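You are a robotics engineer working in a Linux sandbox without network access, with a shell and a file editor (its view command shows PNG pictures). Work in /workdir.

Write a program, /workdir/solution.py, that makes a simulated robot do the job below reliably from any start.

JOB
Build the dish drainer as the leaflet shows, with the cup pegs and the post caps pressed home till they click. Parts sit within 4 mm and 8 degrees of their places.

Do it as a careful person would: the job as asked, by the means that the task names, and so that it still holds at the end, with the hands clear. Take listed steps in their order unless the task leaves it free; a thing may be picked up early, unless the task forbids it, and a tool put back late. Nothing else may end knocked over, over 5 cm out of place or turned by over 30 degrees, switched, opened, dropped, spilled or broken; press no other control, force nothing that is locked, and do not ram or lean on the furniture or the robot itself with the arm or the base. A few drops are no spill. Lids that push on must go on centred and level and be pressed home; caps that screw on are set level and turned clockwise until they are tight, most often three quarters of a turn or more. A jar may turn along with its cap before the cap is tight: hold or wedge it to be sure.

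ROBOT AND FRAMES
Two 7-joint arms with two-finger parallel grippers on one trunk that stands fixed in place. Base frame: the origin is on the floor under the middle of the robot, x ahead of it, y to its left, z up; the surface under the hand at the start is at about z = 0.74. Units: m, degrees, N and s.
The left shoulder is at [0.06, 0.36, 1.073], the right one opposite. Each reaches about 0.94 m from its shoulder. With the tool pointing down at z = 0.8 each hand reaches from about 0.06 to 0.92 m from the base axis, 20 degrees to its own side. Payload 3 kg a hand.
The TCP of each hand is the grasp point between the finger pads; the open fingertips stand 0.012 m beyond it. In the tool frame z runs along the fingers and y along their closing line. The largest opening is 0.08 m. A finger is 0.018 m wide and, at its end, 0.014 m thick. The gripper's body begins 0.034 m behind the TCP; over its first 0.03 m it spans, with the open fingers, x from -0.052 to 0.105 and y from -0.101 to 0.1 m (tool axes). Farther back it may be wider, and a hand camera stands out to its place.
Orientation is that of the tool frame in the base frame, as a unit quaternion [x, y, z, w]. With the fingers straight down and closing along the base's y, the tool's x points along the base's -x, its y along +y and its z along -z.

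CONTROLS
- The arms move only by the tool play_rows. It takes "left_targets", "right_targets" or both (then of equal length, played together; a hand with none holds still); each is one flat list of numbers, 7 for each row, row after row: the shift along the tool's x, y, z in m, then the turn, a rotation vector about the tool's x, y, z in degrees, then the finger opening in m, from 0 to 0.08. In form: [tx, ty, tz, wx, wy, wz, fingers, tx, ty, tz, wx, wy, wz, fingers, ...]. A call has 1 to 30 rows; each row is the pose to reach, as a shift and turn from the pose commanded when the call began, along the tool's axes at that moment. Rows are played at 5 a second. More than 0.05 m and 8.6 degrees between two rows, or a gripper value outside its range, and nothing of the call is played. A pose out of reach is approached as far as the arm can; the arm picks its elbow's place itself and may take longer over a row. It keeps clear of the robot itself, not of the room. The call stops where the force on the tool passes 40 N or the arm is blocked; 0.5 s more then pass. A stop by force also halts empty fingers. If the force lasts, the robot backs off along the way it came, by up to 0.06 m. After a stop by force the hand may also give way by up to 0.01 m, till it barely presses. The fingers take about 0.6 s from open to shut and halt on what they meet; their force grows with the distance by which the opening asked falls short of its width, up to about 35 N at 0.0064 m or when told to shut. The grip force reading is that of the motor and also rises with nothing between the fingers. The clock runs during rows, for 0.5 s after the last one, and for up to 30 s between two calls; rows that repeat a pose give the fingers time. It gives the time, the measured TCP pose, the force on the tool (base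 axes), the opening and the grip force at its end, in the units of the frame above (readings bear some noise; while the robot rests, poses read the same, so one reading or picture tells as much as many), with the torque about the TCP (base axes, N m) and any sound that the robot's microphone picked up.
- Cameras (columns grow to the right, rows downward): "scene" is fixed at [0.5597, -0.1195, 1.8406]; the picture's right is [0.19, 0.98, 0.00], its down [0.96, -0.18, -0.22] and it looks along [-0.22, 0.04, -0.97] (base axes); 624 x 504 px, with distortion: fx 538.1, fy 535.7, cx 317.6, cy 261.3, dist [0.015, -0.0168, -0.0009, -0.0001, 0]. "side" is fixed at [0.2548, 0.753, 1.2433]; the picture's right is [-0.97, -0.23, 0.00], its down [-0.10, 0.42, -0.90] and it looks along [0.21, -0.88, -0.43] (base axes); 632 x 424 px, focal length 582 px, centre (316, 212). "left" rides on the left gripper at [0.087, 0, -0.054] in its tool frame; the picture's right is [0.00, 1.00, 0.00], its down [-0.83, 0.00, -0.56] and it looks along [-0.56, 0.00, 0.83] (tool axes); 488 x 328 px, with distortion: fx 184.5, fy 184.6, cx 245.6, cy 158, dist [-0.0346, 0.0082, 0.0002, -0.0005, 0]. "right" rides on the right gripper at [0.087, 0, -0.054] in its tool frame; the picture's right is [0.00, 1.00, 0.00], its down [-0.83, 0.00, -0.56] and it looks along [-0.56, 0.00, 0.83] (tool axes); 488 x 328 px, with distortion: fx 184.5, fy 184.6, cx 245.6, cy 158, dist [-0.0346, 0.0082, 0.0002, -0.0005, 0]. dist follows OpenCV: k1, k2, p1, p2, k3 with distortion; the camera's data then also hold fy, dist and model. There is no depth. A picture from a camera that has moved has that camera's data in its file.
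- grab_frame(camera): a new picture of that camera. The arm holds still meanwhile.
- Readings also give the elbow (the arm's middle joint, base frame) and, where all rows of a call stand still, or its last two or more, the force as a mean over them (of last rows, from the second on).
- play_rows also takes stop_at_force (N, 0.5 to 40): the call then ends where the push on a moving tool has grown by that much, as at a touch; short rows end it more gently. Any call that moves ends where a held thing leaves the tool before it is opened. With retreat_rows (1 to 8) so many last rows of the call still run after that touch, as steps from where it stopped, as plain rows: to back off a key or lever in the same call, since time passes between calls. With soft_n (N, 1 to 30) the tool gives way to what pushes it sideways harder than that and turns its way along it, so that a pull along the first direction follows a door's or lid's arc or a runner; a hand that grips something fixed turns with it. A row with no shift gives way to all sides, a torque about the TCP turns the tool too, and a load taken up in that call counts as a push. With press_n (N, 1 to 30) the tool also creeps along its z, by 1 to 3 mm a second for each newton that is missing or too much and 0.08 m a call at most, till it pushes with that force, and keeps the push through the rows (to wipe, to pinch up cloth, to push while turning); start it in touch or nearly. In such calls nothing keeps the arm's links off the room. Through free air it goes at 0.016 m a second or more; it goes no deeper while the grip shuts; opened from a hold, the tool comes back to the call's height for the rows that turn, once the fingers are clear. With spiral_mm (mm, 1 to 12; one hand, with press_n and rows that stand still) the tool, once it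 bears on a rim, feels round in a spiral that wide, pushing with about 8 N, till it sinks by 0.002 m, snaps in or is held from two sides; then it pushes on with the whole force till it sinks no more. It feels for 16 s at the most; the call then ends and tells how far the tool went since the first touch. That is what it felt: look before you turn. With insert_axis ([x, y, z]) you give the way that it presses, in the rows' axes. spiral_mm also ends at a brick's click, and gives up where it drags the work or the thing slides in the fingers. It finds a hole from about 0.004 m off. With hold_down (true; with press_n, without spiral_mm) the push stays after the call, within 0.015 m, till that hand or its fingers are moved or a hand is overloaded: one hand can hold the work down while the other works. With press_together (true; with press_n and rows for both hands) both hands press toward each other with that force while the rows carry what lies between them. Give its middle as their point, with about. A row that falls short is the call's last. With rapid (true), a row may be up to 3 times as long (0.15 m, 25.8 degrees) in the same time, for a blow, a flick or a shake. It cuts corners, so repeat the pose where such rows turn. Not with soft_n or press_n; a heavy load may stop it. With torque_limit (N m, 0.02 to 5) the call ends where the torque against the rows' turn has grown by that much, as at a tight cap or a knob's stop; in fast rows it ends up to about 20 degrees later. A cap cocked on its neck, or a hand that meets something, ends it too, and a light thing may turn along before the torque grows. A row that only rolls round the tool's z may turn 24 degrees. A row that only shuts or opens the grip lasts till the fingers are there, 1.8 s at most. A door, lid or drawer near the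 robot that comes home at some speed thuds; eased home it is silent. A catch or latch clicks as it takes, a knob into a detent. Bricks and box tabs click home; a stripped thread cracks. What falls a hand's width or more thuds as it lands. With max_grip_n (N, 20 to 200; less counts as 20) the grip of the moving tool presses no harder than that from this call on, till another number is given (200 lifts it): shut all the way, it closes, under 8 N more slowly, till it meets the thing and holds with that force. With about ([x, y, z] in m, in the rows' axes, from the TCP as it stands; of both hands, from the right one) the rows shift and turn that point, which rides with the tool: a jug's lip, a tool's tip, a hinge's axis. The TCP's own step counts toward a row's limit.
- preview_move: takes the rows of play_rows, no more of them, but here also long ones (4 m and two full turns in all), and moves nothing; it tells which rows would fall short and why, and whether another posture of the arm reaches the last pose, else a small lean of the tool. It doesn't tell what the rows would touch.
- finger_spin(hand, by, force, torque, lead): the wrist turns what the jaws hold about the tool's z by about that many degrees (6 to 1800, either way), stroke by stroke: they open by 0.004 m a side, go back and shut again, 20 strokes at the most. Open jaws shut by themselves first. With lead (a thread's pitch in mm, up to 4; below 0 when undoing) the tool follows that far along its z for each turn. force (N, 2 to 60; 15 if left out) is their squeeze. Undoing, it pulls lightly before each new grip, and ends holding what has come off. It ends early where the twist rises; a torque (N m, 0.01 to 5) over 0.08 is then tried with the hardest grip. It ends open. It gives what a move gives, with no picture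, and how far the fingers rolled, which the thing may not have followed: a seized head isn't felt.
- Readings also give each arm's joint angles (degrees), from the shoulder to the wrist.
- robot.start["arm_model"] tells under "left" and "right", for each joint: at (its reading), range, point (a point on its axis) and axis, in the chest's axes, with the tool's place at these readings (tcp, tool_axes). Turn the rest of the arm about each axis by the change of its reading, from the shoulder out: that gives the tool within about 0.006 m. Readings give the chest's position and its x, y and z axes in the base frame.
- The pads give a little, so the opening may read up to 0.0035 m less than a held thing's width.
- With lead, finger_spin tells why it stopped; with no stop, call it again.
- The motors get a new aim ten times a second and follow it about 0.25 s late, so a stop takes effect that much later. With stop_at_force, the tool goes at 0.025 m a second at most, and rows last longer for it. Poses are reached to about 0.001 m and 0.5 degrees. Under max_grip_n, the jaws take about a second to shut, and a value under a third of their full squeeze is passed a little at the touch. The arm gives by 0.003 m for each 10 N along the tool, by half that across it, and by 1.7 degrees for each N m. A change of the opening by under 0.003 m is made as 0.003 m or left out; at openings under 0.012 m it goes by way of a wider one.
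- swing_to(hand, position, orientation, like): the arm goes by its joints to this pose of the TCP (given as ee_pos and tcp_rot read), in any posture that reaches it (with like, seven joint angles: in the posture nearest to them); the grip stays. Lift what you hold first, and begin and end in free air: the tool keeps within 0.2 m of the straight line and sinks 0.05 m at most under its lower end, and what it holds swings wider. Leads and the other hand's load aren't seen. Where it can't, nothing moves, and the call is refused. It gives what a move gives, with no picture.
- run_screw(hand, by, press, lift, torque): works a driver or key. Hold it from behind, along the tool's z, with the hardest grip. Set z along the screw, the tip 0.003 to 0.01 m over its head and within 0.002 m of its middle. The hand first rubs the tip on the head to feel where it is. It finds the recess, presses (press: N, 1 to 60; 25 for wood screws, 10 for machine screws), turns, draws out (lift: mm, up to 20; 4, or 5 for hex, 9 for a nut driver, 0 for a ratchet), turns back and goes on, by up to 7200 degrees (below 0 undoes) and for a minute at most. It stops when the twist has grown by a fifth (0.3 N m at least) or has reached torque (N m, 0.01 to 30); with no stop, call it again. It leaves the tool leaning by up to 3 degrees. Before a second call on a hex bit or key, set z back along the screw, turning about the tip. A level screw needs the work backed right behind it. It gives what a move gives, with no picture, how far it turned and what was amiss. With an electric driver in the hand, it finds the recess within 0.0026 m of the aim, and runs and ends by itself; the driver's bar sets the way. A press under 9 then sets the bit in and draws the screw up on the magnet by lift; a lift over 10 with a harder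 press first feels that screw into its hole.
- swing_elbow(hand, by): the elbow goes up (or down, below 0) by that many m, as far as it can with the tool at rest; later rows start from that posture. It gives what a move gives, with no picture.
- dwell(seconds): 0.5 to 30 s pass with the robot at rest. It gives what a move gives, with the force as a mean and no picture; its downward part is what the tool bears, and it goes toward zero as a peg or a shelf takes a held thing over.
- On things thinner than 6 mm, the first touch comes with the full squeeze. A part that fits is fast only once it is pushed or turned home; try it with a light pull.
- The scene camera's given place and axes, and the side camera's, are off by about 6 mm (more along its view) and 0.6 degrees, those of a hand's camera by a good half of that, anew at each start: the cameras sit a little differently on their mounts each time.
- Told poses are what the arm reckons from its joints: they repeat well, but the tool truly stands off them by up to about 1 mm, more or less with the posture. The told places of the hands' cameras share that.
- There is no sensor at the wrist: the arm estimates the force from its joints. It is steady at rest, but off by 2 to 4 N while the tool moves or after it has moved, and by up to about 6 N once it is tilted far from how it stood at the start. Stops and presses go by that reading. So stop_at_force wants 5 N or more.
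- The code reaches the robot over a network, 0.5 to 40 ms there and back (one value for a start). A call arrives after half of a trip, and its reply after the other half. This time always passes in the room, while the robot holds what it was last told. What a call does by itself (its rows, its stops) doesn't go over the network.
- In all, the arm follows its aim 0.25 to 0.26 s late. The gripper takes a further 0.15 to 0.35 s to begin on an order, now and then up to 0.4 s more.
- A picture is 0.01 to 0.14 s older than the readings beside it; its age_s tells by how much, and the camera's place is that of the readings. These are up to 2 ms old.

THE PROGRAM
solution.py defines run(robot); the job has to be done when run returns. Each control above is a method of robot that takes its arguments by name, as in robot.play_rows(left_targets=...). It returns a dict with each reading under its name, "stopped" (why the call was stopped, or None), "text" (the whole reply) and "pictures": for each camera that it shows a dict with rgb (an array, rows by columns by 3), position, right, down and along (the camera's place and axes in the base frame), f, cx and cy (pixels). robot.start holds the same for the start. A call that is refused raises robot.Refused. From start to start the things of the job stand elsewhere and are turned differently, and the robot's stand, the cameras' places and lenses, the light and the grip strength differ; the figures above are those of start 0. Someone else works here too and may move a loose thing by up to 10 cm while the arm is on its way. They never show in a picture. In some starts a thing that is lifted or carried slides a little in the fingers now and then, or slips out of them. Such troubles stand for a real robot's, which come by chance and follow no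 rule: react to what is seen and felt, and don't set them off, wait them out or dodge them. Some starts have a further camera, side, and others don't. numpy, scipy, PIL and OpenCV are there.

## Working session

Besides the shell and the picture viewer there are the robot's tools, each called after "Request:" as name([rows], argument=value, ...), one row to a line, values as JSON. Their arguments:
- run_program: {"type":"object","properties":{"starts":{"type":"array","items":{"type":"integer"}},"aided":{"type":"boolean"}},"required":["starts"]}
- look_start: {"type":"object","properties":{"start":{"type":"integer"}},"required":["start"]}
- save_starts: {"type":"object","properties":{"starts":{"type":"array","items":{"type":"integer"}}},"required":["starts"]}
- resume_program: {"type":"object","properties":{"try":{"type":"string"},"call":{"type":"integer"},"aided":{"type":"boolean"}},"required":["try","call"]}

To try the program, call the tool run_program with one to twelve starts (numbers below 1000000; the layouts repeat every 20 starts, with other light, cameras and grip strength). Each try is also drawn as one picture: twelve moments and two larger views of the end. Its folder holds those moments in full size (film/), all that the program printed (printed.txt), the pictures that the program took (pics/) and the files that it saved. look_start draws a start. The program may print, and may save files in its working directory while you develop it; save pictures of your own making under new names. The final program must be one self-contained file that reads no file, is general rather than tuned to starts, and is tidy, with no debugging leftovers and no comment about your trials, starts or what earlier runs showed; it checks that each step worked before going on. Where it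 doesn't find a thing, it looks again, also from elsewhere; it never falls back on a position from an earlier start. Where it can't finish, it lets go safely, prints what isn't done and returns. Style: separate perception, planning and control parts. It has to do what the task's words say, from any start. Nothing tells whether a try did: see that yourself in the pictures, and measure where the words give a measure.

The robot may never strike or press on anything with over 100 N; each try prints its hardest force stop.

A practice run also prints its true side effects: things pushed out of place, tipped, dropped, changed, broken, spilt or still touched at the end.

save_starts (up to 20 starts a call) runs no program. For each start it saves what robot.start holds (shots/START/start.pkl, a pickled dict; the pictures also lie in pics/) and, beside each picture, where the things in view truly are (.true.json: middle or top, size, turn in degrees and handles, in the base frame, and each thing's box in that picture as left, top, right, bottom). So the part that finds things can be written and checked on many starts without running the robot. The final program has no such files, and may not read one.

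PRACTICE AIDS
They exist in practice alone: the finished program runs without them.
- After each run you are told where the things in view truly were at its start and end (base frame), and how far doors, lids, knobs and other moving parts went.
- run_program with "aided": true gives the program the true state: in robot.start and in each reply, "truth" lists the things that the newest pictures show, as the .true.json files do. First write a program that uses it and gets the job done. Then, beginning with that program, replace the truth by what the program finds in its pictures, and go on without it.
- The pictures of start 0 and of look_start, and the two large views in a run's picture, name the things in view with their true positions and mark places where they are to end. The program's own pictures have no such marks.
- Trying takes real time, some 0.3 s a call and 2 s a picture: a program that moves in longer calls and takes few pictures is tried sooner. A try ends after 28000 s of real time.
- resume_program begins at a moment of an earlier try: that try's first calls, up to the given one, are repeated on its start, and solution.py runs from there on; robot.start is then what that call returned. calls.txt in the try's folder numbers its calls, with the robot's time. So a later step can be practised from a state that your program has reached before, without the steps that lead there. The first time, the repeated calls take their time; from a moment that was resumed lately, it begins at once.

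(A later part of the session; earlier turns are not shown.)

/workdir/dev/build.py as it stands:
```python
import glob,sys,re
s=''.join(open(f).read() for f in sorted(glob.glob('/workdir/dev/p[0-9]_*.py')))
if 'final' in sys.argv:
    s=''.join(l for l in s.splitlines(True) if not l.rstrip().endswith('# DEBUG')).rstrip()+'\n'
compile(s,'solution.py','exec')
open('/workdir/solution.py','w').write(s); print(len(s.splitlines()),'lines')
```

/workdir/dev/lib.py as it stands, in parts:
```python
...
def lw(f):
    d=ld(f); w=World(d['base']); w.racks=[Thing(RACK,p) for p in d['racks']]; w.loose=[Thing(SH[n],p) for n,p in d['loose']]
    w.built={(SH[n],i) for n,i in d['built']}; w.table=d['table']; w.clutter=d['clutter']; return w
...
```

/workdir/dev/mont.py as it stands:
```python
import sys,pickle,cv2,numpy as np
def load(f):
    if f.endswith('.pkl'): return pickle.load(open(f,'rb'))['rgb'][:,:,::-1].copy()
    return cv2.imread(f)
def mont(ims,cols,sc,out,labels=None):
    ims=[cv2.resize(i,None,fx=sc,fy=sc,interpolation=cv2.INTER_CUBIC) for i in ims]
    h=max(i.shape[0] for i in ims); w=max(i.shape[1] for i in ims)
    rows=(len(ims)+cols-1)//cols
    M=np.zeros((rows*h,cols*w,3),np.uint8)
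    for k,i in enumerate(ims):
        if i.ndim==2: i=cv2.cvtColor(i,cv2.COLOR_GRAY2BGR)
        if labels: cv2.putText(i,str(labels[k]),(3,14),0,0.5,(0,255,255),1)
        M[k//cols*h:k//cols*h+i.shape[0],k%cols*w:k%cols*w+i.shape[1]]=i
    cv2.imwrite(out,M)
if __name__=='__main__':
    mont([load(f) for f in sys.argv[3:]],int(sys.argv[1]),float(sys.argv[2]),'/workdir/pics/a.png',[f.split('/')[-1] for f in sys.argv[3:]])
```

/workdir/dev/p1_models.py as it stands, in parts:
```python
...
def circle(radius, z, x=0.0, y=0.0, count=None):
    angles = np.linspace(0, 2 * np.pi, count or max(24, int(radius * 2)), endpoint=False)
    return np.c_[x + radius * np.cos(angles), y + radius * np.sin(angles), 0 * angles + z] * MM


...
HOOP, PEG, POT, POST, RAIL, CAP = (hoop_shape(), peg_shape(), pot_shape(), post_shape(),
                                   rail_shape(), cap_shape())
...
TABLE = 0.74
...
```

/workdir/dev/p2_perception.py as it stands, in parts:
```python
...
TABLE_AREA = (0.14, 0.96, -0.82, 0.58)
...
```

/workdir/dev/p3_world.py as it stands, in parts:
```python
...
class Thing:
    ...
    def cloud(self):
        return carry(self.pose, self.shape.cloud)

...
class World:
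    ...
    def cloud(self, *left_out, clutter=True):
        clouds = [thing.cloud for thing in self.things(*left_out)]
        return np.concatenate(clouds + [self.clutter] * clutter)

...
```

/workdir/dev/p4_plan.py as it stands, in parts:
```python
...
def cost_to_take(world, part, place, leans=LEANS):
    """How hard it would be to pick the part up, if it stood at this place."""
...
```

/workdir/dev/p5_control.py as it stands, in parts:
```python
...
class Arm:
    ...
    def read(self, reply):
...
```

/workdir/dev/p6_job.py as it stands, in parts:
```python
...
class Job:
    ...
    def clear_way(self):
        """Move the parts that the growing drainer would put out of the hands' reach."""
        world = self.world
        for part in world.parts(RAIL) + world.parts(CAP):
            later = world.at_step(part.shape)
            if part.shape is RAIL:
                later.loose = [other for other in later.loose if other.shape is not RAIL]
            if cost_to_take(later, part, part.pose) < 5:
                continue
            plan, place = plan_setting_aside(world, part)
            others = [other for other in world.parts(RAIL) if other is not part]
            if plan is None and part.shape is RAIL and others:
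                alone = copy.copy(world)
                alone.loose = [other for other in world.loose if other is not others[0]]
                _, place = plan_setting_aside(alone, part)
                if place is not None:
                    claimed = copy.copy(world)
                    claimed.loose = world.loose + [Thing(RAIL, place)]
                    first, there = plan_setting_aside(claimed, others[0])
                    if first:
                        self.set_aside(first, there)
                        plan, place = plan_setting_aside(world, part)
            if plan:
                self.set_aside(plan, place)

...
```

```bash
cd /workdir/runs/007_start0; cat printed.txt; grep -v "hold\|push" log.txt | cut -c1-170
```

```text
006 calibrated left [0.0013 0.0012 0.0011 -0.0054 0.0637 0.0033] (0.4971 -0.1055 0.7412 -1.2)
013 calibrated right [0 0 0 -0.46 0.29 -0.04] (0.4959 -0.1047 0.7405 -1.1)
015 rack (0.5145 -0.4197 0.7400 0.4)|0.88,1536 [0.88 0.87 0.52 0.52 0.37 0.38 0.42 0.41 0.39 0.39 0.31 0.32]
015 rack (0.5007 0.1995 0.7400 -0.1)|0.76,1757 [0.46 0.44 0.76 0.51 0.3 0.36 0.34 0.34 0.51 0.32 0.26 0.27]
015 cutlery pot (0.4168 -0.5045 0.7400 -0.0)|0.93,331
015 cutlery pot (0.3659 -0.3874 0.7400 0.0)|0.87,328
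015 side rail (0.2913 -0.2094 0.7400 2.9)|0.83,405
015 side rail (0.3372 -0.1111 0.7400 -0.7)|0.77,309
015 post cap (0.2947 0.1303 0.7400 -0.0)|0.89,138
015 post cap (0.3855 0.1246 0.7400 -0.0)|0.87,138
015 post cap (0.3697 0.1795 0.7400 -0.0)|0.84,138
015 post cap (0.4184 0.1871 0.7400 -0.0)|0.81,138
015 INSTALL plate hoop 0 right 2.4 (0.5141 -0.3507 0.7440 0.4) lean -10 [0.0 t0 o27] [1.4 t0 o27]
016  high (0.5149 -0.3513 0.7440 0.2)|0.97,128
017  low (0.5159 -0.3508 0.7440 0.1)|0.89,130 (0.5143 -0.3509 0.7454 0.1)|0.90,258
017  grip 0.0119 [1.2 -0.5 0.9]
019  base (0.4961 -0.1051 0.7406 -1.2)|0.96,771
020  base (0.4961 -0.1051 0.7404 -1.2)|0.97,1393
020    ! right [] stopped in row 7 (right hand): the force on the tool changed by as much as was asked; the commanded pose now lies on the row's line, as far along as the
020  seated 0.4 0 [0.47 0.1]
021  check (0.5003 0.0351 0.7504 -1.1)|0.93,127 [1.4 0.28 0]
021 INSTALL plate hoop 1 right 2.1 (0.5144 -0.3967 0.7440 0.4) lean 0 [0.0 t0 o27] [2.1 t0 o18]
022  high (0.5148 -0.3971 0.7440 0.3)|0.94,129
023  low (0.5156 -0.3967 0.7440 0.1)|0.87,126 (0.5150 -0.3968 0.7449 0.1)|0.86,255
023  grip 0.0117 [0.7 0 1.9]
025  base (0.4962 -0.1044 0.7401 -1.1)|0.95,1031
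026  base (0.4962 -0.1047 0.7405 -1.1)|0.95,1818
026    ! right [] stopped in row 7 (right hand): the force on the tool changed by as much as was asked; the commanded pose now lies on the row's line, as far along as the
026  seated 0.4 0 [0.26 0.21]
027  check (0.4992 -0.0008 0.7505 -1.5)|0.83,126 [0.98 -2.05 0]
027 INSTALL plate hoop 2 right 2.3 (0.5147 -0.4427 0.7440 0.4) lean 0 [0.2 t0 o27] [2.0 t0 o18]
028  high (0.5137 -0.4433 0.7440 0.2)|0.90,129
029  low (0.5163 -0.4425 0.7440 0.2)|0.87,126 (0.5152 -0.4426 0.7454 0.2)|0.75,255
029  grip 0.0117 [0.2 1.5 1.5]
031  base (0.4959 -0.1049 0.7399 -1.1)|0.96,909
032  base (0.4961 -0.1047 0.7405 -1.1)|0.94,1681
032    ! right [] stopped in row 7 (right hand): the force on the tool changed by as much as was asked; the commanded pose now lies on the row's line, as far along as the
032  seated 1.1 0 [1.13 0.16]
033  check (0.4982 -0.0322 0.7505 -0.8)|0.93,126 [0.73 0.54 0]
033 INSTALL plate hoop 3 right 6.1 (0.5150 -0.4887 0.7440 0.4) lean 20 [2.0 t0 o27] [2.0 t0 o18]
034  high (0.5151 -0.4888 0.7440 0.3)|0.91,136
035  low (0.5145 -0.4886 0.7440 -0.2)|0.86,127 (0.5145 -0.4886 0.7441 -0.1)|0.86,263
035  grip 0.0119 [-1 1 1.7]
037  base (0.4962 -0.1050 0.7401 -1.1)|0.96,884
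038  base (0.4964 -0.1043 0.7407 -1.2)|0.91,1736
038    ! right [] stopped in row 7 (right hand): the force on the tool changed by as much as was asked; the commanded pose now lies on the row's line, as far along as the
038  seated -0.1 0 [0.82 0]
039  check (0.4979 -0.0667 0.7507 -1.1)|0.91,127 [0.7 -0.32 -0]
039 INSTALL cup peg 0 left 0.2 (0.4659 0.2686 0.7440 -0.1) lean 0 [0.2 t0 o27] [0.0 t345 o27]
040  high (0.4665 0.2686 0.7440 -0.1)|0.97,96
041  low (0.4669 0.2690 0.7440 -0.1)|0.98,99 (0.4659 0.2689 0.7454 -0.1)|0.98,195
041  grip 0.0121 [0.3 -0.9 -0.4]
043  base (0.4972 -0.1055 0.7409 -1.1)|0.97,694
044  base (0.4972 -0.1054 0.7412 -1.1)|0.94,1163
044    ! left [heard: snap] stopped in row 9 (left hand): the force on the tool changed by as much as was asked; the commanded pose now lies on the row's line, as far alo
044  seated 0.5 1 [1.15 -0.99]
045  check (0.5351 -0.1105 0.7519 -1.1)|0.70,100 [0.04 -0.39 0]
045 INSTALL cup peg 1 left 0.2 (0.4657 0.2226 0.7440 -0.1) lean 0 [0.2 t0 o27] [0.0 t345 o27]
046  high (0.4662 0.2223 0.7440 -0.1)|0.87,97
047  low (0.4672 0.2223 0.7440 -0.1)|0.97,99 (0.4655 0.2223 0.7464 -0.1)|0.93,196
047  grip 0.0121 [0.7 0.5 -3.4]
049  base (0.4970 -0.1053 0.7415 -1.2)|0.95,701
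050  base (0.4974 -0.1049 0.7412 -1.2)|0.91,1327
050    ! left [heard: snap] stopped in row 9 (left hand): the force on the tool changed by as much as was asked; the commanded pose now lies on the row's line, as far alo
050  seated 1.5 1 [1.23 -1.06]
051  check (0.4585 -0.1084 0.7519 -1.2)|0.83,100 [-0.75 -0.28 0]
051 INSTALL cup peg 2 left 0.2 (0.4656 0.1766 0.7440 -0.1) lean 0 [0.2 t0 o27] [0.0 t345 o27]
052  high (0.4660 0.1764 0.7440 -0.1)|0.96,96
053  low (0.4671 0.1766 0.7440 -0.1)|0.97,99 (0.4656 0.1765 0.7462 -0.1)|0.96,195
053  grip 0.0121 [1.1 0.4 0.4]
055  base (0.4969 -0.1054 0.7413 -1.1)|0.96,557
056  base (0.4971 -0.1051 0.7408 -1.1)|0.92,947
056    ! left [heard: snap] stopped in row 9 (left hand): the force on the tool changed by as much as was asked; the commanded pose now lies on the row's line, as far alo
056  seated 1.7 1 [1.29 -1.09]
057  check (0.5340 -0.1682 0.7515 -1.1)|0.71,100 [0.2 -0.31 0]
057 INSTALL cup peg 3 left 0.2 (0.4655 0.1306 0.7440 -0.1) lean 0 [0.2 t0 o27] [0.0 t345 o27]
058  high (0.4660 0.1306 0.7440 -0.1)|0.97,96
059  low (0.4668 0.1302 0.7440 -0.1)|0.95,99 (0.4654 0.1303 0.7459 -0.1)|0.99,196
059  grip 0.0121 [1.9 0.7 -1.2]
061  base (0.4971 -0.1054 0.7416 -1.2)|0.93,607
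062  base (0.4973 -0.1052 0.7412 -1.2)|0.90,1079
062    ! left [heard: snap] stopped in row 9 (left hand): the force on the tool changed by as much as was asked; the commanded pose now lies on the row's line, as far alo
062  seated 1.1 1 [0.32 -0.8]
063  check (0.4578 -0.1667 0.7519 -1.2)|0.89,100 [-0.23 -0.29 0]
063 INSTALL cutlery pot 0 right 1.0 (0.3659 -0.3874 0.7400 0.0) lean 0 [0.9 t0 o68] [0.1 t15 o68]
063    short left (0.3800 0.6800 1.0800 180.0) [0 0 0 0.34 0 -0.34]
064  high (0.3655 -0.3867 0.7400 0.0)|0.86,162
065  low (0.3662 -0.3870 0.7400 0.0)|0.88,162 (0.3654 -0.3870 0.7409 -0.0)|0.87,326
065  grip 0.053 [-0.4 -0.6 2.8]
067  base (0.4955 -0.1046 0.7404 -1.1)|0.88,549
068  base (0.4955 -0.1047 0.7406 -1.1)|0.86,832
068    ! right [] stopped in row 5 (right hand): the force on the tool changed by as much as was asked; the commanded pose now lies on the row's line, as far along as the
068  seated 0.4 0 [0.51 -0.57]
069  check (0.5280 -0.2313 0.7506 -1.1)|0.90,163 [0.88 0.02 0]
069 INSTALL cutlery pot 1 right 3.0 (0.4168 -0.5045 0.7400 -0.0) lean -20 [0.9 t270 o68] [0.1 t15 o68]
070  high (0.4159 -0.5045 0.7400 -90.0)|0.93,164
071  low (0.4166 -0.5054 0.7400 -90.0)|0.78,165 (0.4161 -0.5040 0.7409 -90.0)|0.90,329
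071  grip 0.0537 [-0.4 -0.3 0.6]
073  base (0.4955 -0.1051 0.7404 -1.1)|0.87,329
074  base (0.4955 -0.1050 0.7404 -1.1)|0.83,693
074    ! right [] stopped in row 4 (right hand): the force on the tool changed by as much as was asked; the commanded pose now lies on the row's line, as far along as the
074    ! right [] stopped in row 4 (right hand): the force on the tool changed by as much as was asked; the commanded pose now lies on the row's line, as far along as the
074  seated 0.6 0 [-0.58 0.14]
075  check (0.4603 -0.2304 0.7504 -1.1)|0.92,164 [1.26 -0.05 0]
075 INSTALL corner post 0 right 1.8 (0.5355 0.1304 0.7440 -0.1) lean -10 [0.8 t60 o30] [0.0 t0 o30]
076  high (0.5351 0.1311 0.7440 59.9)|0.77,108
077  low (0.5348 0.1324 0.7440 59.9)|0.74,111 (0.5344 0.1308 0.7455 59.9)|0.72,219
077  grip 0.015 [1.7 -0.8 2]
079  base (0.4955 -0.1051 0.7398 -1.1)|0.92,224
080  base (0.4955 -0.1051 0.7397 -1.1)|0.92,352
080    ! right [] stopped in row 8 (right hand): the force on the tool changed by as much as was asked; the commanded pose now lies on the row's line, as far along as the
080  seated 1.3 0 [-0.23 0.11]
081  check (0.5752 -0.2712 0.7507 -1.1)|0.93,111 [0.81 0.45 0]
081 INSTALL corner post 1 right 1.8 (0.5356 0.1764 0.7440 -0.1) lean -10 [0.8 t60 o30] [0.1 t0 o30]
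082  high (0.5353 0.1772 0.7440 59.9)|0.76,109
083  low (0.5358 0.1782 0.7440 59.9)|0.80,111 (0.5349 0.1766 0.7458 59.9)|0.78,220
083  grip 0.0152 [0 -0.4 1.7]
085  base (0.4958 -0.1050 0.7406 -1.4)|0.92,313
086  base (0.4958 -0.1047 0.7404 -1.3)|0.79,610
086    ! right [] stopped in row 8 (right hand): the force on the tool changed by as much as was asked; the commanded pose now lies on the row's line, as far along as the
086  seated 0.8 0 [0.66 0.03]
087  check (0.4106 -0.2677 0.7514 -1.3)|0.94,108 [0.46 0.1 0]
087 INSTALL corner post 2 right 1.8 (0.5357 0.2224 0.7440 -0.1) lean -10 [0.8 t60 o30] [0.0 t15 o30]
088  high (0.5354 0.2231 0.7440 59.9)|0.85,109
089  low (0.5350 0.2238 0.7440 59.9)|0.75,110 (0.5349 0.2231 0.7448 59.9)|0.71,219
089  grip 0.0152 [0 -1.4 1.6]
091  base (0.4960 -0.1051 0.7411 -1.1)|0.98,211
092  base (0.4964 -0.1046 0.7403 -1.2)|0.98,385
092    ! right [] stopped in row 8 (right hand): the force on the tool changed by as much as was asked; the commanded pose now lies on the row's line, as far along as the
092  seated -0.2 0 [1.23 0.31]
093  check (0.5816 0.0586 0.7513 -1.2)|0.89,110 [-0.0248 -0.0798 0.0002]
093 INSTALL corner post 3 left 0.1 (0.5359 0.2684 0.7440 -0.1) lean 0 [0.0 t0 o30] [0.0 t345 o30]
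094  high (0.5369 0.2687 0.7440 -0.1)|0.85,108
095  low (0.5374 0.2684 0.7440 -0.1)|0.67,111 (0.5360 0.2686 0.7457 -0.1)|0.79,219
095  grip 0.015 [-0.3 0.6 -0.2]
097  base (0.4972 -0.1052 0.7413 -1.2)|0.95,308
098  base (0.4975 -0.1050 0.7411 -1.2)|0.86,618
098    ! left [] stopped in row 8 (left hand): the force on the tool changed by as much as was asked; the commanded pose now lies on the row's line, as far along as the t
098  seated 0.2 0 [0.65 -0.73]
099  check (0.4193 0.0619 0.7521 -1.2)|0.87,113 [0.34 0.21 0]
099 INSTALL side rail 0 left 2.0 (0.2913 -0.2094 0.7400 2.9) lean 0 [1.1 t180 o28] [0.9 t180 o33]
100  high (0.2920 -0.2109 0.7400 -177.2)|1.00,144
101  low (0.2931 -0.2140 0.7400 -177.3)|1.00,138 (0.2928 -0.2100 0.7413 -177.3)|0.93,280
101  grip 0.0185 [-0.1 0.2 -0.9]
103  base (0.4969 -0.1084 0.7412 -1.3)|1.00,60
104  base (0.4960 -0.1096 0.7399 -1.3)|0.77,214
104    ! left [] stopped in row 4 (left hand): the force on the tool changed by as much as was asked; the commanded pose now lies on the row's line, as far along as the t
104    SPIRAL
104    ! left [] stopped in row 4 (left hand): the force on the tool changed by as much as was asked; the commanded pose now lies on the row's line, as far along as the t
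104  seated 27.0 0 [1.48 -0.07]
105  check (0.5769 -0.1114 0.8549 -1.5)|0.46,120 [-1.13 0 0]
105 INSTALL side rail 1 left 2.4 (0.3372 -0.1111 0.7400 -0.7) lean 0 [1.5 t180 o33] [0.8 t180 o33]
106  high (0.3378 -0.1130 0.7400 179.3)|1.00,144
107  low (0.3384 -0.1157 0.7400 179.3)|1.00,138 (0.3384 -0.1125 0.7410 179.2)|0.99,280
107  grip 0.0185 [0.2 0.9 -1.5]
109  base (0.4969 -0.1068 0.7420 -1.2)|0.76,141
110  base (0.4978 -0.1051 0.7406 -1.2)|0.68,320
110    ! left [] stopped in row 11 (left hand): the force on the tool changed by as much as was asked; the commanded pose now lies on the row's line, as far along as the 
110  seated 0.2 0 [0.6 -0.59]
111  check (0.4158 -0.1042 0.8556 -1.5)|0.97,118 [0.01 -0.84 -0]
111 INSTALL post cap 0 right 0.9 (0.2947 0.1303 0.7400 -0.0) lean 0 [0.1 t15 o37] [0.8 t75 o37]
112  high (0.2946 0.1309 0.7400 15.0)|1.00,69
113  low (0.2952 0.1314 0.7400 15.0)|1.00,69 (0.2944 0.1311 0.7410 15.0)|1.00,138
113  grip 0.022 [0.4 -0.7 1.7]
115  base (0.4955 -0.1048 0.7412 -1.1)|0.93,209
115    short right (0.5743 -0.2712 0.9041 -106.1) [-0 -0 -0.01 0.11 0.06 -0.01]
116  base (0.4952 -0.1049 0.7407 -1.1)|0.90,364
116    short right (0.5740 -0.2713 0.9005 -106.1) [-0 -0 -0.01 0.39 -0.31 -0.02]
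116    ! right [] stopped in row 3 (right hand): the force on the tool passed its limit at 40 N (the readings are from after the stop); the commanded pose is now the meas
116    SPIRAL
116    ! right [] stopped in row 5 (right hand): the force on the tool changed by as much as was asked; the commanded pose now lies on the row's line, as far along as the
116  seated 21.8 0 [4.37 -0.81]
117  check (0.5755 -0.2718 0.8697 -1.1)|0.30,69 [1.57 -0.29 -0]
117 INSTALL post cap 1 left 0.7 (0.3697 0.1795 0.7400 -0.0) lean 0 [0.1 t345 o37] [0.6 t285 o37]
118  high (0.3709 0.1791 0.7400 -15.0)|1.00,69
119  low (0.3712 0.1795 0.7400 -15.0)|0.81,69 (0.3712 0.1793 0.7399 -15.0)|0.95,138
119  grip 0.0222 [0.6 1.4 -1.2]
121  base (0.4969 -0.1046 0.7406 -1.2)|0.98,110
122  base (0.4969 -0.1048 0.7408 -1.2)|0.95,203
122    ! left [heard: snap] stopped in row 8 (left hand): the force on the tool changed by as much as was asked; the commanded pose now lies on the row's line, as far alo
122  seated -0.6 1 [0.08 -1.02]
123  check (0.4120 -0.2688 0.8698 -1.2)|0.70,69 [0.53 -0.76 -0]
123 INSTALL post cap 2 left 1.6 (0.4184 0.1871 0.7400 -0.0) lean 0 [0.9 t330 o32] [0.7 t285 o37]
124  high (0.4198 0.1861 0.7400 -30.0)|1.00,69
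125  low (0.4199 0.1863 0.7400 -30.0)|0.64,69 (0.4201 0.1860 0.7392 -30.0)|0.88,138
125  grip 0.0218 [0.2 -0.3 -0.6]
127  base (0.4973 -0.1054 0.7416 -1.3)|0.96,220
127    short left (0.5829 0.0579 0.9041 103.7) [-0 0 -0 -0.39 -0.19 -0.06]
128  base (0.4972 -0.1054 0.7410 -1.3)|0.92,386
128    short left (0.5828 0.0578 0.9006 103.7) [-0 0 -0.01 -0.39 -0.19 -0.06]
128    ! left [] stopped in row 3 (left hand): the force on the tool changed by as much as was asked; the commanded pose now lies on the row's line, as far along as the t
128    SPIRAL
128    ! left [] stopped in row 5 (left hand): the force on the tool changed by as much as was asked; the commanded pose now lies on the row's line, as far along as the t
128  seated 22.8 0 [3.14 -2.15]
128    ! left [heard: thud, thud] None (0.5861 0.0557 0.9072 103.6) [1.7 0.2 -1.9]
129  check (0.5816 0.0567 0.8700 -1.3)|0.20,69 [-1.26 -1.05 -0]
129 INSTALL post cap 3 left 2.1 (0.3855 0.1246 0.7400 -0.0) lean -10 [0.7 t300 o37] [0.4 t315 o37]
130  high (0.3862 0.1242 0.7400 -60.0)|1.00,69
131  low (0.3874 0.1239 0.7400 -60.0)|0.96,71 (0.3866 0.1249 0.7413 -60.0)|0.94,140
131  grip 0.022 [0.7 1 -0.9]
133  base (0.4971 -0.1052 0.7424 -1.2)|0.92,239
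134  base (0.4971 -0.1049 0.7426 -1.2)|0.87,521
134    ! left [heard: snap] stopped in row 7 (left hand): the force on the tool changed by as much as was asked; the commanded pose now lies on the row's line, as far alo
134  seated -1.0 1 [0.49 -0.08]
135  check (0.4184 0.0619 0.8716 -1.2)|0.72,72 [-0.14 0.17 -0]
```

```bash
cd /workdir/dev; cat > t13.py <<'EOF'
from lib import *
def topmap(w,sc=800):
    x0,x1,y0,y1=TABLE_AREA
    im=np.full((int((x1-x0)*sc),int((y1-y0)*sc),3),255,np.uint8)
    def P(p): return (int((p[1]-y0)*sc),int((p[0]-x0)*sc))
    t=cv2.resize(w.table.astype(np.uint8),im.shape[1::-1],interpolation=cv2.INTER_NEAREST); im[t==0]=200
    c=w.clutter[np.argsort(w.clutter[:,2])]
    for p in c:
        col=cv2.applyColorMap(np.uint8([[min(255,(p[2]-TABLE)/.3*255)]]),cv2.COLORMAP_JET)[0,0].tolist()
        cv2.circle(im,P(p),4,col,-1)
    for p in w.cloud(clutter=False): im[P(p)[::-1]]=0
    return im[:, int(.2*sc):]
if __name__=='__main__':
    ims=[]
    for k in sys.argv[1:]:
        im=topmap(lw(f'w{k}.pkl' if '/' not in k else k),520); s=cv2.imread(f'/workdir/shots/{k}/pics/000_scene.png') if '/' not in k else im
        s=cv2.resize(s,(int(s.shape[1]*im.shape[0]/s.shape[0]),im.shape[0]))
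        ims.append(np.hstack([im,s]))
    W=max(i.shape[1] for i in ims)
    cv2.imwrite('/workdir/pics/a.png',np.vstack([np.pad(i,((0,0),(0,W-i.shape[1]),(0,0))) for i in ims]))
EOF
python3 t13.py 3 7 8
```

```text
(no output)
```

View /workdir/pics/a.png

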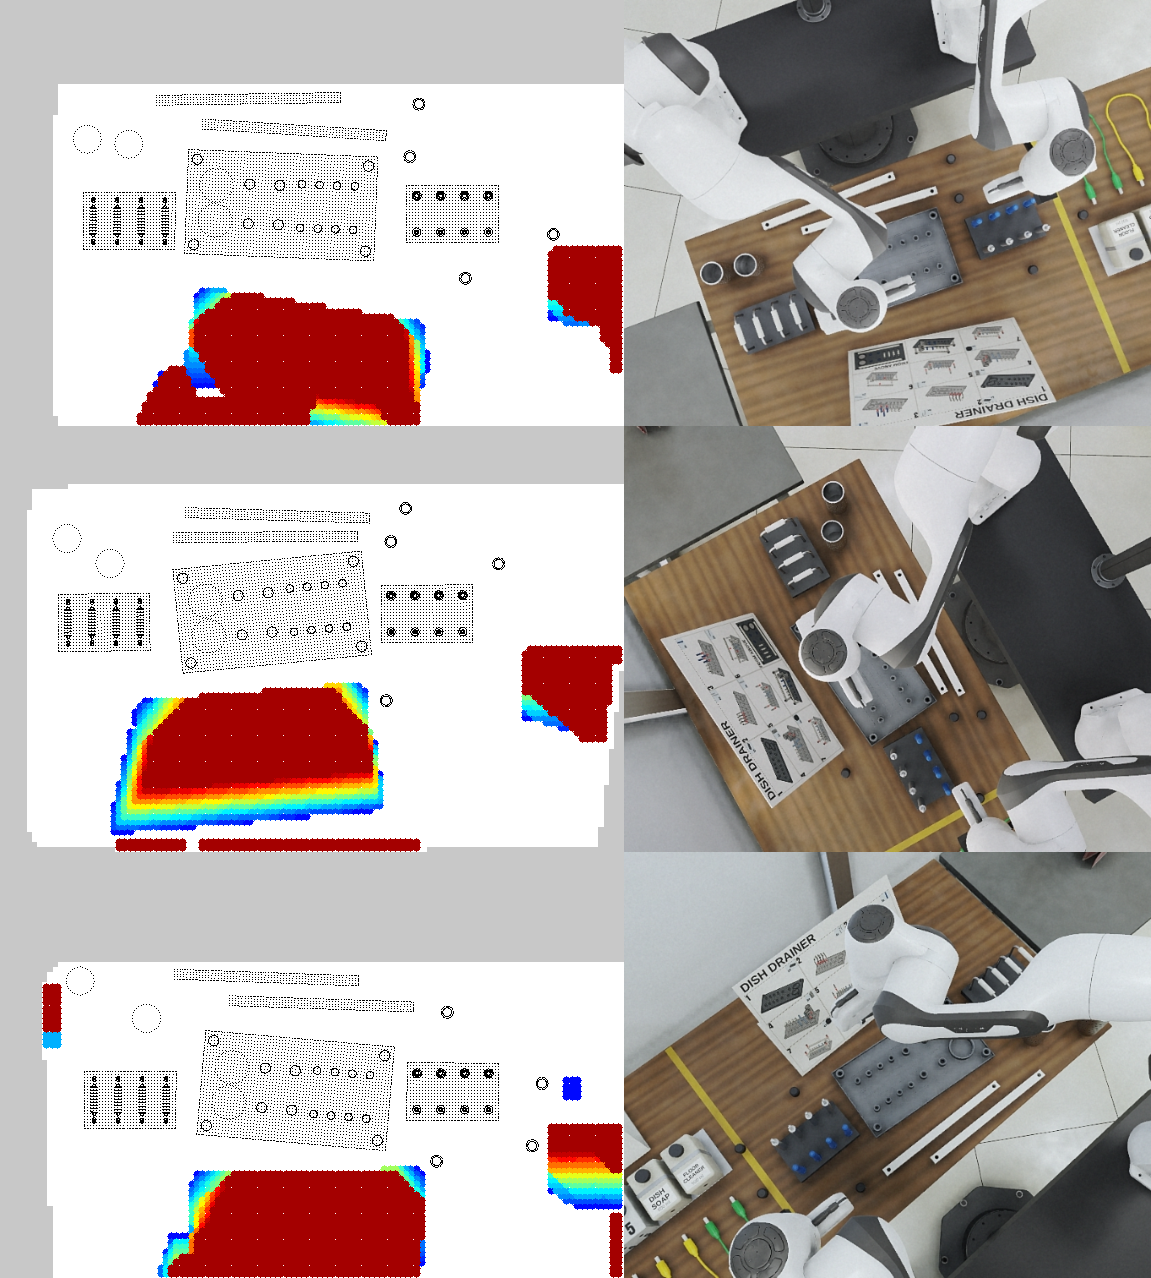

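```bash
cd /workdir/dev; ls /workdir/shots/*/pics/000_side.png | tr '\n' ' '; python3 - <<'EOF'
import cv2,numpy as np,glob
fs=sorted(glob.glob('/workdir/shots/*/pics/000_side.png'))[:6]
ims=[cv2.resize(cv2.imread(f),(632,424)) for f in fs]
cv2.imwrite('/workdir/pics/a.png',np.vstack([np.hstack(ims[i:i+2]) for i in (0,2,4)]))
print(fs)
EOF
cat /workdir/shots/3/pics/000_left.true.json | head -c 1500
```

```text
/workdir/shots/0/pics/000_side.png /workdir/shots/1/pics/000_side.png /workdir/shots/10/pics/000_side.png /workdir/shots/11/pics/000_side.png /workdir/shots/12/pics/000_side.png /workdir/shots/13/pics/000_side.png /workdir/shots/14/pics/000_side.png /workdir/shots/15/pics/000_side.png /workdir/shots/16/pics/000_side.png /workdir/shots/17/pics/000_side.png /workdir/shots/18/pics/000_side.png /workdir/shots/19/pics/000_side.png /workdir/shots/2/pics/000_side.png /workdir/shots/3/pics/000_side.png /workdir/shots/4/pics/000_side.png /workdir/shots/5/pics/000_side.png /workdir/shots/6/pics/000_side.png /workdir/shots/7/pics/000_side.png /workdir/shots/8/pics/000_side.png /workdir/shots/9/pics/000_side.png ['/workdir/shots/0/pics/000_side.png', '/workdir/shots/1/pics/000_side.png', '/workdir/shots/10/pics/000_side.png', '/workdir/shots/11/pics/000_side.png', '/workdir/shots/12/pics/000_side.png', '/workdir/shots/13/pics/000_side.png']
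{"time_s": 0.0, "things": [{"name": "drainer base", "centre": [0.535, -0.078, 0.755], "size": [0.364, 0.2, 0.03], "yaw": -92.0, "tilt": 0, "foot_top_z": [0.74, 0.77], "box": [-10, 58, 179, 159]}, {"name": "plate hoop", "centre": [0.566, -0.301, 0.791], "size": [0.013, 0.091, 0.094], "yaw": -90.0, "tilt": 0, "foot_top_z": [0.744, 0.838], "box": [-10, 145, 8, 156]}, {"name": "corner post", "centre": [0.586, 0.319, 0.809], "size": [0.016, 0.016, 0.13], "yaw": -90.0, "tilt": 0, "foot_top_z": [0.744, 0.874], "box": [267, 136, 280, 172]}, {"name": "plate hoop", "centre": [0.566, -0.347, 0.791], "size": [0.013, 0.091, 0.094], "yaw": -90.0, "tilt": 0, "foot_top_z": [0.744, 0.838]}, {"name": "corner post", "centre": [0.586, 0.273, 0.809], "size": [0.016, 0.016, 0.13], "yaw": -90.0, "tilt": 0, "foot_top_z": [0.744, 0.874], "box": [246, 136, 255, 172]}, {"name": "plate hoop", "centre": [0.566, -0.393, 0.791], "size": [0.013, 0.091, 0.094], "yaw": -90.0, "tilt": 0, "foot_top_z": [0.744, 0.838]}, {"name": "corner post", "centre": [0.586, 0.227, 0.809], "size": [0.016, 0.016, 0.13], "yaw": -90.0, "tilt": 0, "foot_top_z": [0.744, 0.874], "box": [221, 136, 233, 172]}, {"name": "plate hoop", "centre": [0.566, -0.439, 0.791], "size": [0.013, 0.091, 0.094], "yaw": -90.0, "tilt": 0, "foot_top_z": [0.744, 0.838]}, {"name": "corner post", "centre": [0.586, 0.181, 0.809], "size": [0.016, 0.016, 0.13], "yaw": -90.0, "tilt": 0, "foot_top_z": [0.744, 0.874], "box": [195, 136, 212, 172]}, {"name": "cut
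```

View /workdir/pics/a.png

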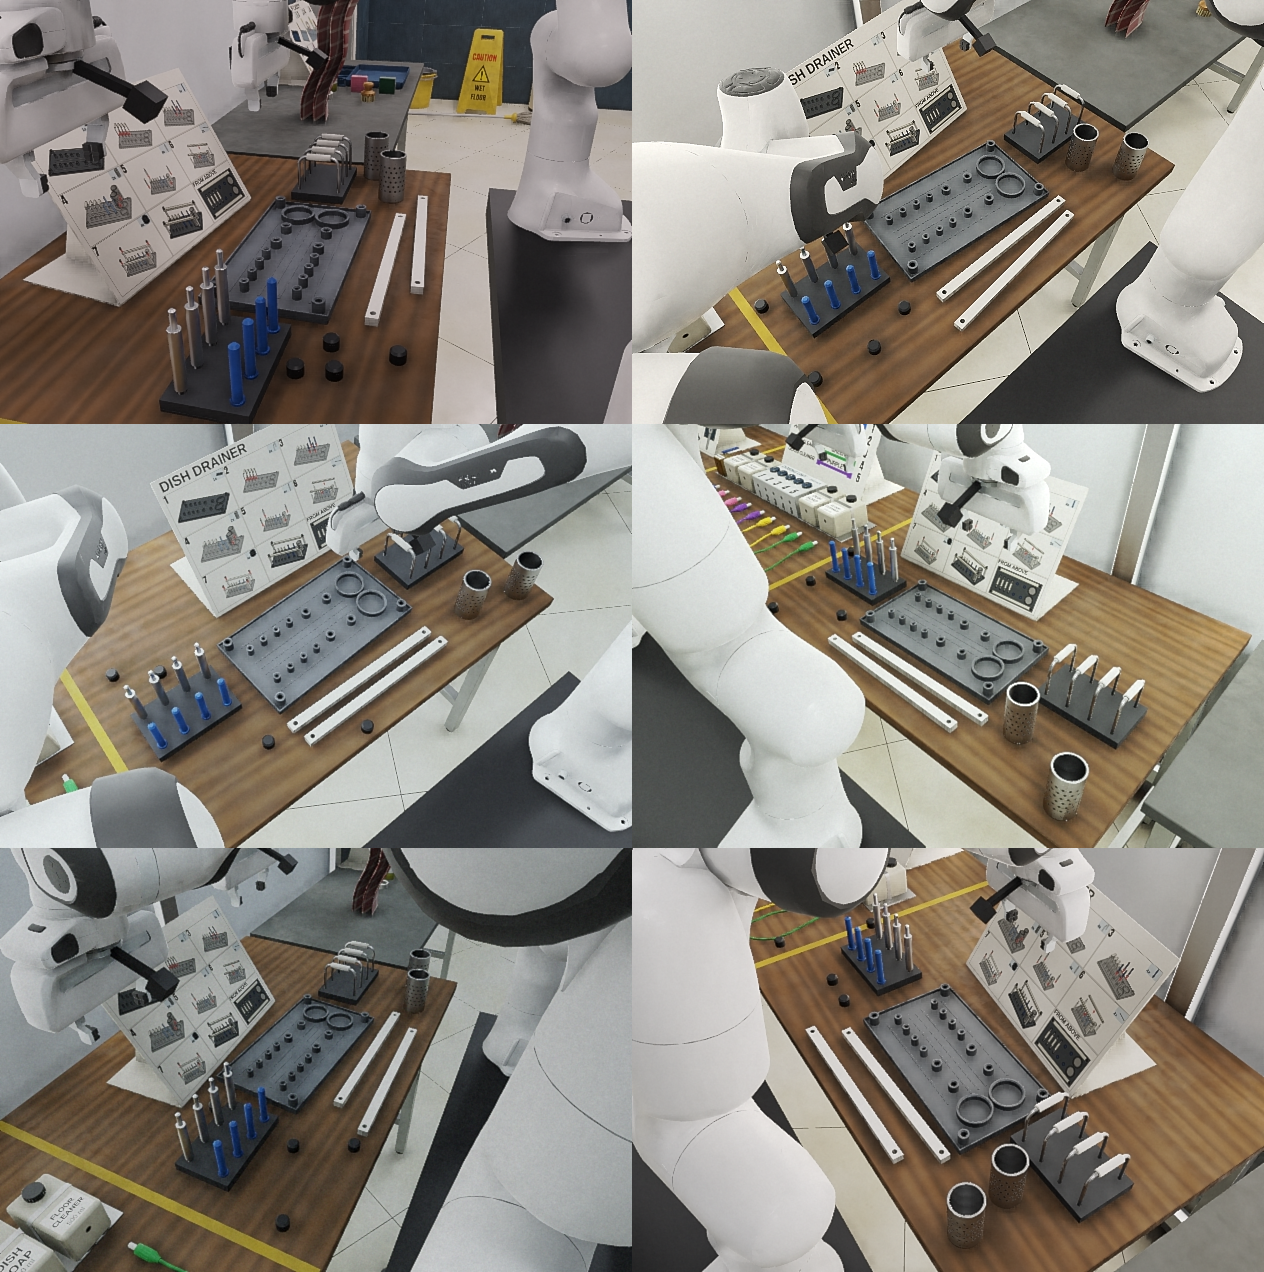

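```bash
cd /workdir/runs/007_start0; grep "hold\|INSTALL" log.txt | cut -c1-90 | awk '/INSTALL/{printf "\n%s %s %s: ",$1,$3,$4; next}{ $1="";$2=""; printf "%s |",$0}' | cut -c1-220; grep push log.txt | head -20
```

```text
015 plate hoop:   grip 0.0119 [0.23 0.17 0.01 -0.05 0.12 0.2] 0.69 |  high 0.0119 [0.25 -0.13 0.97 -0.03 0.04 -0.25] 0.64 |  low 0.0119 [0.55 -0.14 -0.6 -0.11 0.17 -0.31] 0.74 |
021 plate hoop:   grip 0.0117 [0.22 0.48 0.3 0.02 -0.02 -0.02] 0.74 |  high 0.0117 [-0.27 0.15 0.55 -0.05 -0.2 -0.07] 0.73 |  low 0.0117 [0.09 0.17 0.55 -0.08 -0.12 -0.2] 0.73 |
027 plate hoop:   grip 0.0117 [-0.03 0.43 -0.5 -0.03 0.04 0.24] 0.71 |  high 0.0117 [-0.17 -0.2 -0 -0 -0.1 0.04] 0.55 |  low 0.0117 [-0 -0.05 -0.69 -0.21 0.1 0.08] 0.7 |
033 plate hoop:   grip 0.0119 [0.4 0.33 0.72 0.01 0.1 0.11] 0.72 |  high 0.0119 [-0.1 -0.07 1.62 -0.2 0.14 0.65] 0.59 |  low 0.0119 [0.19 0.27 0.8 -0.02 0.21 0.22] 0.64 |
039 cup peg:   grip 0.0121 [0.25 0.02 0.17 -0.06 -0.15 0] 0.98 |  high 0.0121 [-0.51 0.23 0.77 -0.03 -0.13 -0] 0.89 |  low 0.0121 [-0.36 0.21 0.68 -0.03 -0.12 -0] 0.83 |
045 cup peg:   grip 0.0121 [0.32 0.12 -0.59 -0.02 -0.14 -0] 1.0 |  high 0.0121 [-0.24 0.19 -0.19 -0.04 -0.08 -0] 0.84 |  low 0.0121 [-0.53 0.03 0.16 -0.03 -0.25 -0] 0.81 |
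051 cup peg:   grip 0.0121 [0.42 -0.11 -0.34 -0.08 -0.11 0.01] 0.97 |  high 0.0121 [-0.08 0.17 0.12 -0.05 -0.13 -0] 0.86 |  low 0.0121 [-0.1 0.18 -0.04 -0.04 -0.23 0] 0.81 |
057 cup peg:   grip 0.0121 [0.63 0.32 -0.17 0 -0.09 0] 0.98 |  high 0.0121 [-0.07 0.15 0.34 -0.05 -0.08 -0] 0.81 |  low 0.0121 [0.09 0.31 0.09 -0.01 -0.16 0] 0.84 |
063 cutlery pot:   grip 0.053 [0.29 0.47 0.01 -0 -0.12 -0.02] 0.87 |  high 0.053 [0.23 0.39 0.09 -0.03 -0.14 -0.01] 0.78 |  low 0.053 [0.6 0.34 -0.01 -0.04 -0.24 -0] 0.79 |
069 cutlery pot:   grip 0.0537 [0.21 0.05 -0.12 -0.16 0.13 0] 0.84 |  high 0.0537 [0.19 0.06 -0.08 -0.08 0.07 0] 0.71 |  low 0.0537 [1.34 0.11 -0.14 -0.09 0 -0.01] 0.81 |
075 corner post:   grip 0.015 [0.27 0.01 -0.53 -0.18 0.07 -0.01] 0.6 |  high 0.015 [0.39 -0.48 -0.7 -0.3 0.2 -0.02] 0.68 |  low 0.015 [0.48 -0.34 -0.77 -0.29 0.25 -0.02] 0.67 |
081 corner post:   grip 0.0152 [0.01 0.71 -0.34 0.03 -0.01 0] 0.71 |  high 0.0152 [-0.1 0.81 -0.18 0.25 -0.3 -0] 0.56 |  low 0.0152 [-0.09 0.82 -0.07 0.27 -0.24 0] 0.7 |
087 corner post:   grip 0.0152 [0.16 0.08 0.51 -0 -0.08 0.01] 0.66 |  high 0.0152 [0.38 0.04 0.23 0 0.18 -0] 0.83 |  low 0.0152 [-0.29 0.17 1.07 -0.08 -0.5 -0.01] 0.79 |
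093 corner post:   grip 0.015 [0.19 0.36 0.01 0.01 -0.16 0.01] 0.84 |  high 0.015 [-0.16 0.25 0.48 0.02 -0.36 -0] 0.74 |  low 0.015 [0.01 0.31 0.55 -0.02 -0.41 -0.03] 0.78 |
099 side rail:   grip 0.0185 [-0.39 0 -0.42 -0.03 -0.03 -0.03] 1.0 |  high 0.0185 [-0.44 -0 -0.22 -0.01 -0.03 0] 1.0 |  low 0.0185 [-0.44 -0 -0.26 -0.01 -0.03 0.01] 1.0 |
105 side rail:   grip 0.0185 [-0.41 0 -0.25 -0.01 -0.03 -0.17] 1.0 |  high 0.0185 [-0.47 0 0.03 -0.01 -0.04 -0.1] 0.71 |  low 0.0185 [-0.45 0 -0.05 -0.01 -0.04 -0.11] 0.88 |
111 post cap:   grip 0.022 [0.22 0.54 0.4 -0 0.04 -0] 0.94 |  high 0.022 [0.29 0.44 0.46 -0 0.02 -0] 0.97 |  low 0.022 [0.2 0.34 1.42 -0 0 0] 0.94 |
117 post cap:   grip 0.0222 [0.61 0.33 0.76 -0 0.05 -0] 0.73 |  high 0.0222 [-0.24 0.35 1.74 -0 -0.04 0] 1.0 |  low 0.0222 [-0.21 0.28 1.75 -0 -0.06 0] 0.66 |
123 post cap:   grip 0.0218 [0.2 0.36 1.45 -0 0.03 0.01] 0.5 |  high 0.0218 [-0.31 0.39 2.08 -0 -0.04 -0] 0.81 |  low 0.0218 [-0.29 0.35 2.45 -0 -0.04 0.01] 0.84 |
129 post cap:   grip 0.022 [0.17 0.4 -0.01 0 0.02 0.01] 0.59 |  high 0.022 [-0.14 0.38 0.33 -0 -0.03 -0] 0.78 |  low 0.022 [-0.09 0.4 0.21 -0 -0.02 -0] 0.69 |
020    push 0.8544 (0.4992 0.0351 0.8545 178.7) [-0.6 0.1 0.4]
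020    push 0.8374 (0.4997 0.0350 0.8418 178.8) [-0.2 -1.5 1.4]
026    push 0.8534 (0.4987 0.0016 0.8527 179.0) [0.1 -0.7 2]
026    push 0.8364 (0.4988 0.0014 0.8408 179.0) [0.1 -1.3 1.8]
032    push 0.8531 (0.4979 -0.0325 0.8532 179.1) [-0.5 0.2 0.5]
032    push 0.8361 (0.4985 -0.0326 0.8412 179.1) [-1.3 -0.6 2]
038    push 0.8574 (0.4980 -0.0660 0.8580 178.8) [-3 2 1.7]
038    push 0.8404 (0.4987 -0.0664 0.8442 178.7) [-1.9 2.3 1.9]
044    push 0.8466 (0.5354 -0.1099 0.8475 164.0) [-0.5 -0.3 1.9]
044    push 0.8246 (0.5362 -0.1111 0.8371 164.0) [0.7 0 1.1]
050    push 0.8465 (0.4598 -0.1082 0.8481 163.9) [-0.3 0.5 2.5]
050    push 0.8245 (0.4603 -0.1091 0.8380 163.9) [1.8 -2.2 -0.4]
056    push 0.8451 (0.5350 -0.1676 0.8467 164.0) [-0.7 0.4 3.5]
056    push 0.8231 (0.5352 -0.1690 0.8367 164.0) [0.6 -0.3 2]
062    push 0.8462 (0.4579 -0.1667 0.8475 163.6) [0.4 -0.6 1.6]
062    push 0.8242 (0.4585 -0.1672 0.8372 163.6) [0 -1.7 -0.4]
068    push 0.8415 (0.5277 -0.2313 0.8416 -166.3) [-0.4 0 1.8]
068    push 0.8315 (0.5277 -0.2318 0.8360 -166.3) [-0.4 -0.5 1.6]
074    push 0.8446 (0.4588 -0.2297 0.8445 -165.8) [2.7 -1.8 0.6]
074    push 0.8346 (0.4586 -0.2301 0.8392 -165.9) [1.4 -0.8 -0.2]
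```

```bash
cd /workdir/dev; python3 - <<'EOF'
s=open('p6_job.py').read()
s=s.replace("""            if cost_to_take(later, part, part.pose) < 5:
                continue
""","""            if cost_to_take(later, part, part.pose) < 5:
                continue
            if part.shape is CAP and cost_to_take(world, part, part.pose) > 4:
                continue
""")
open('p6_job.py','w').write(s)
EOF
python3 build.py
```

```text
1310 lines
```

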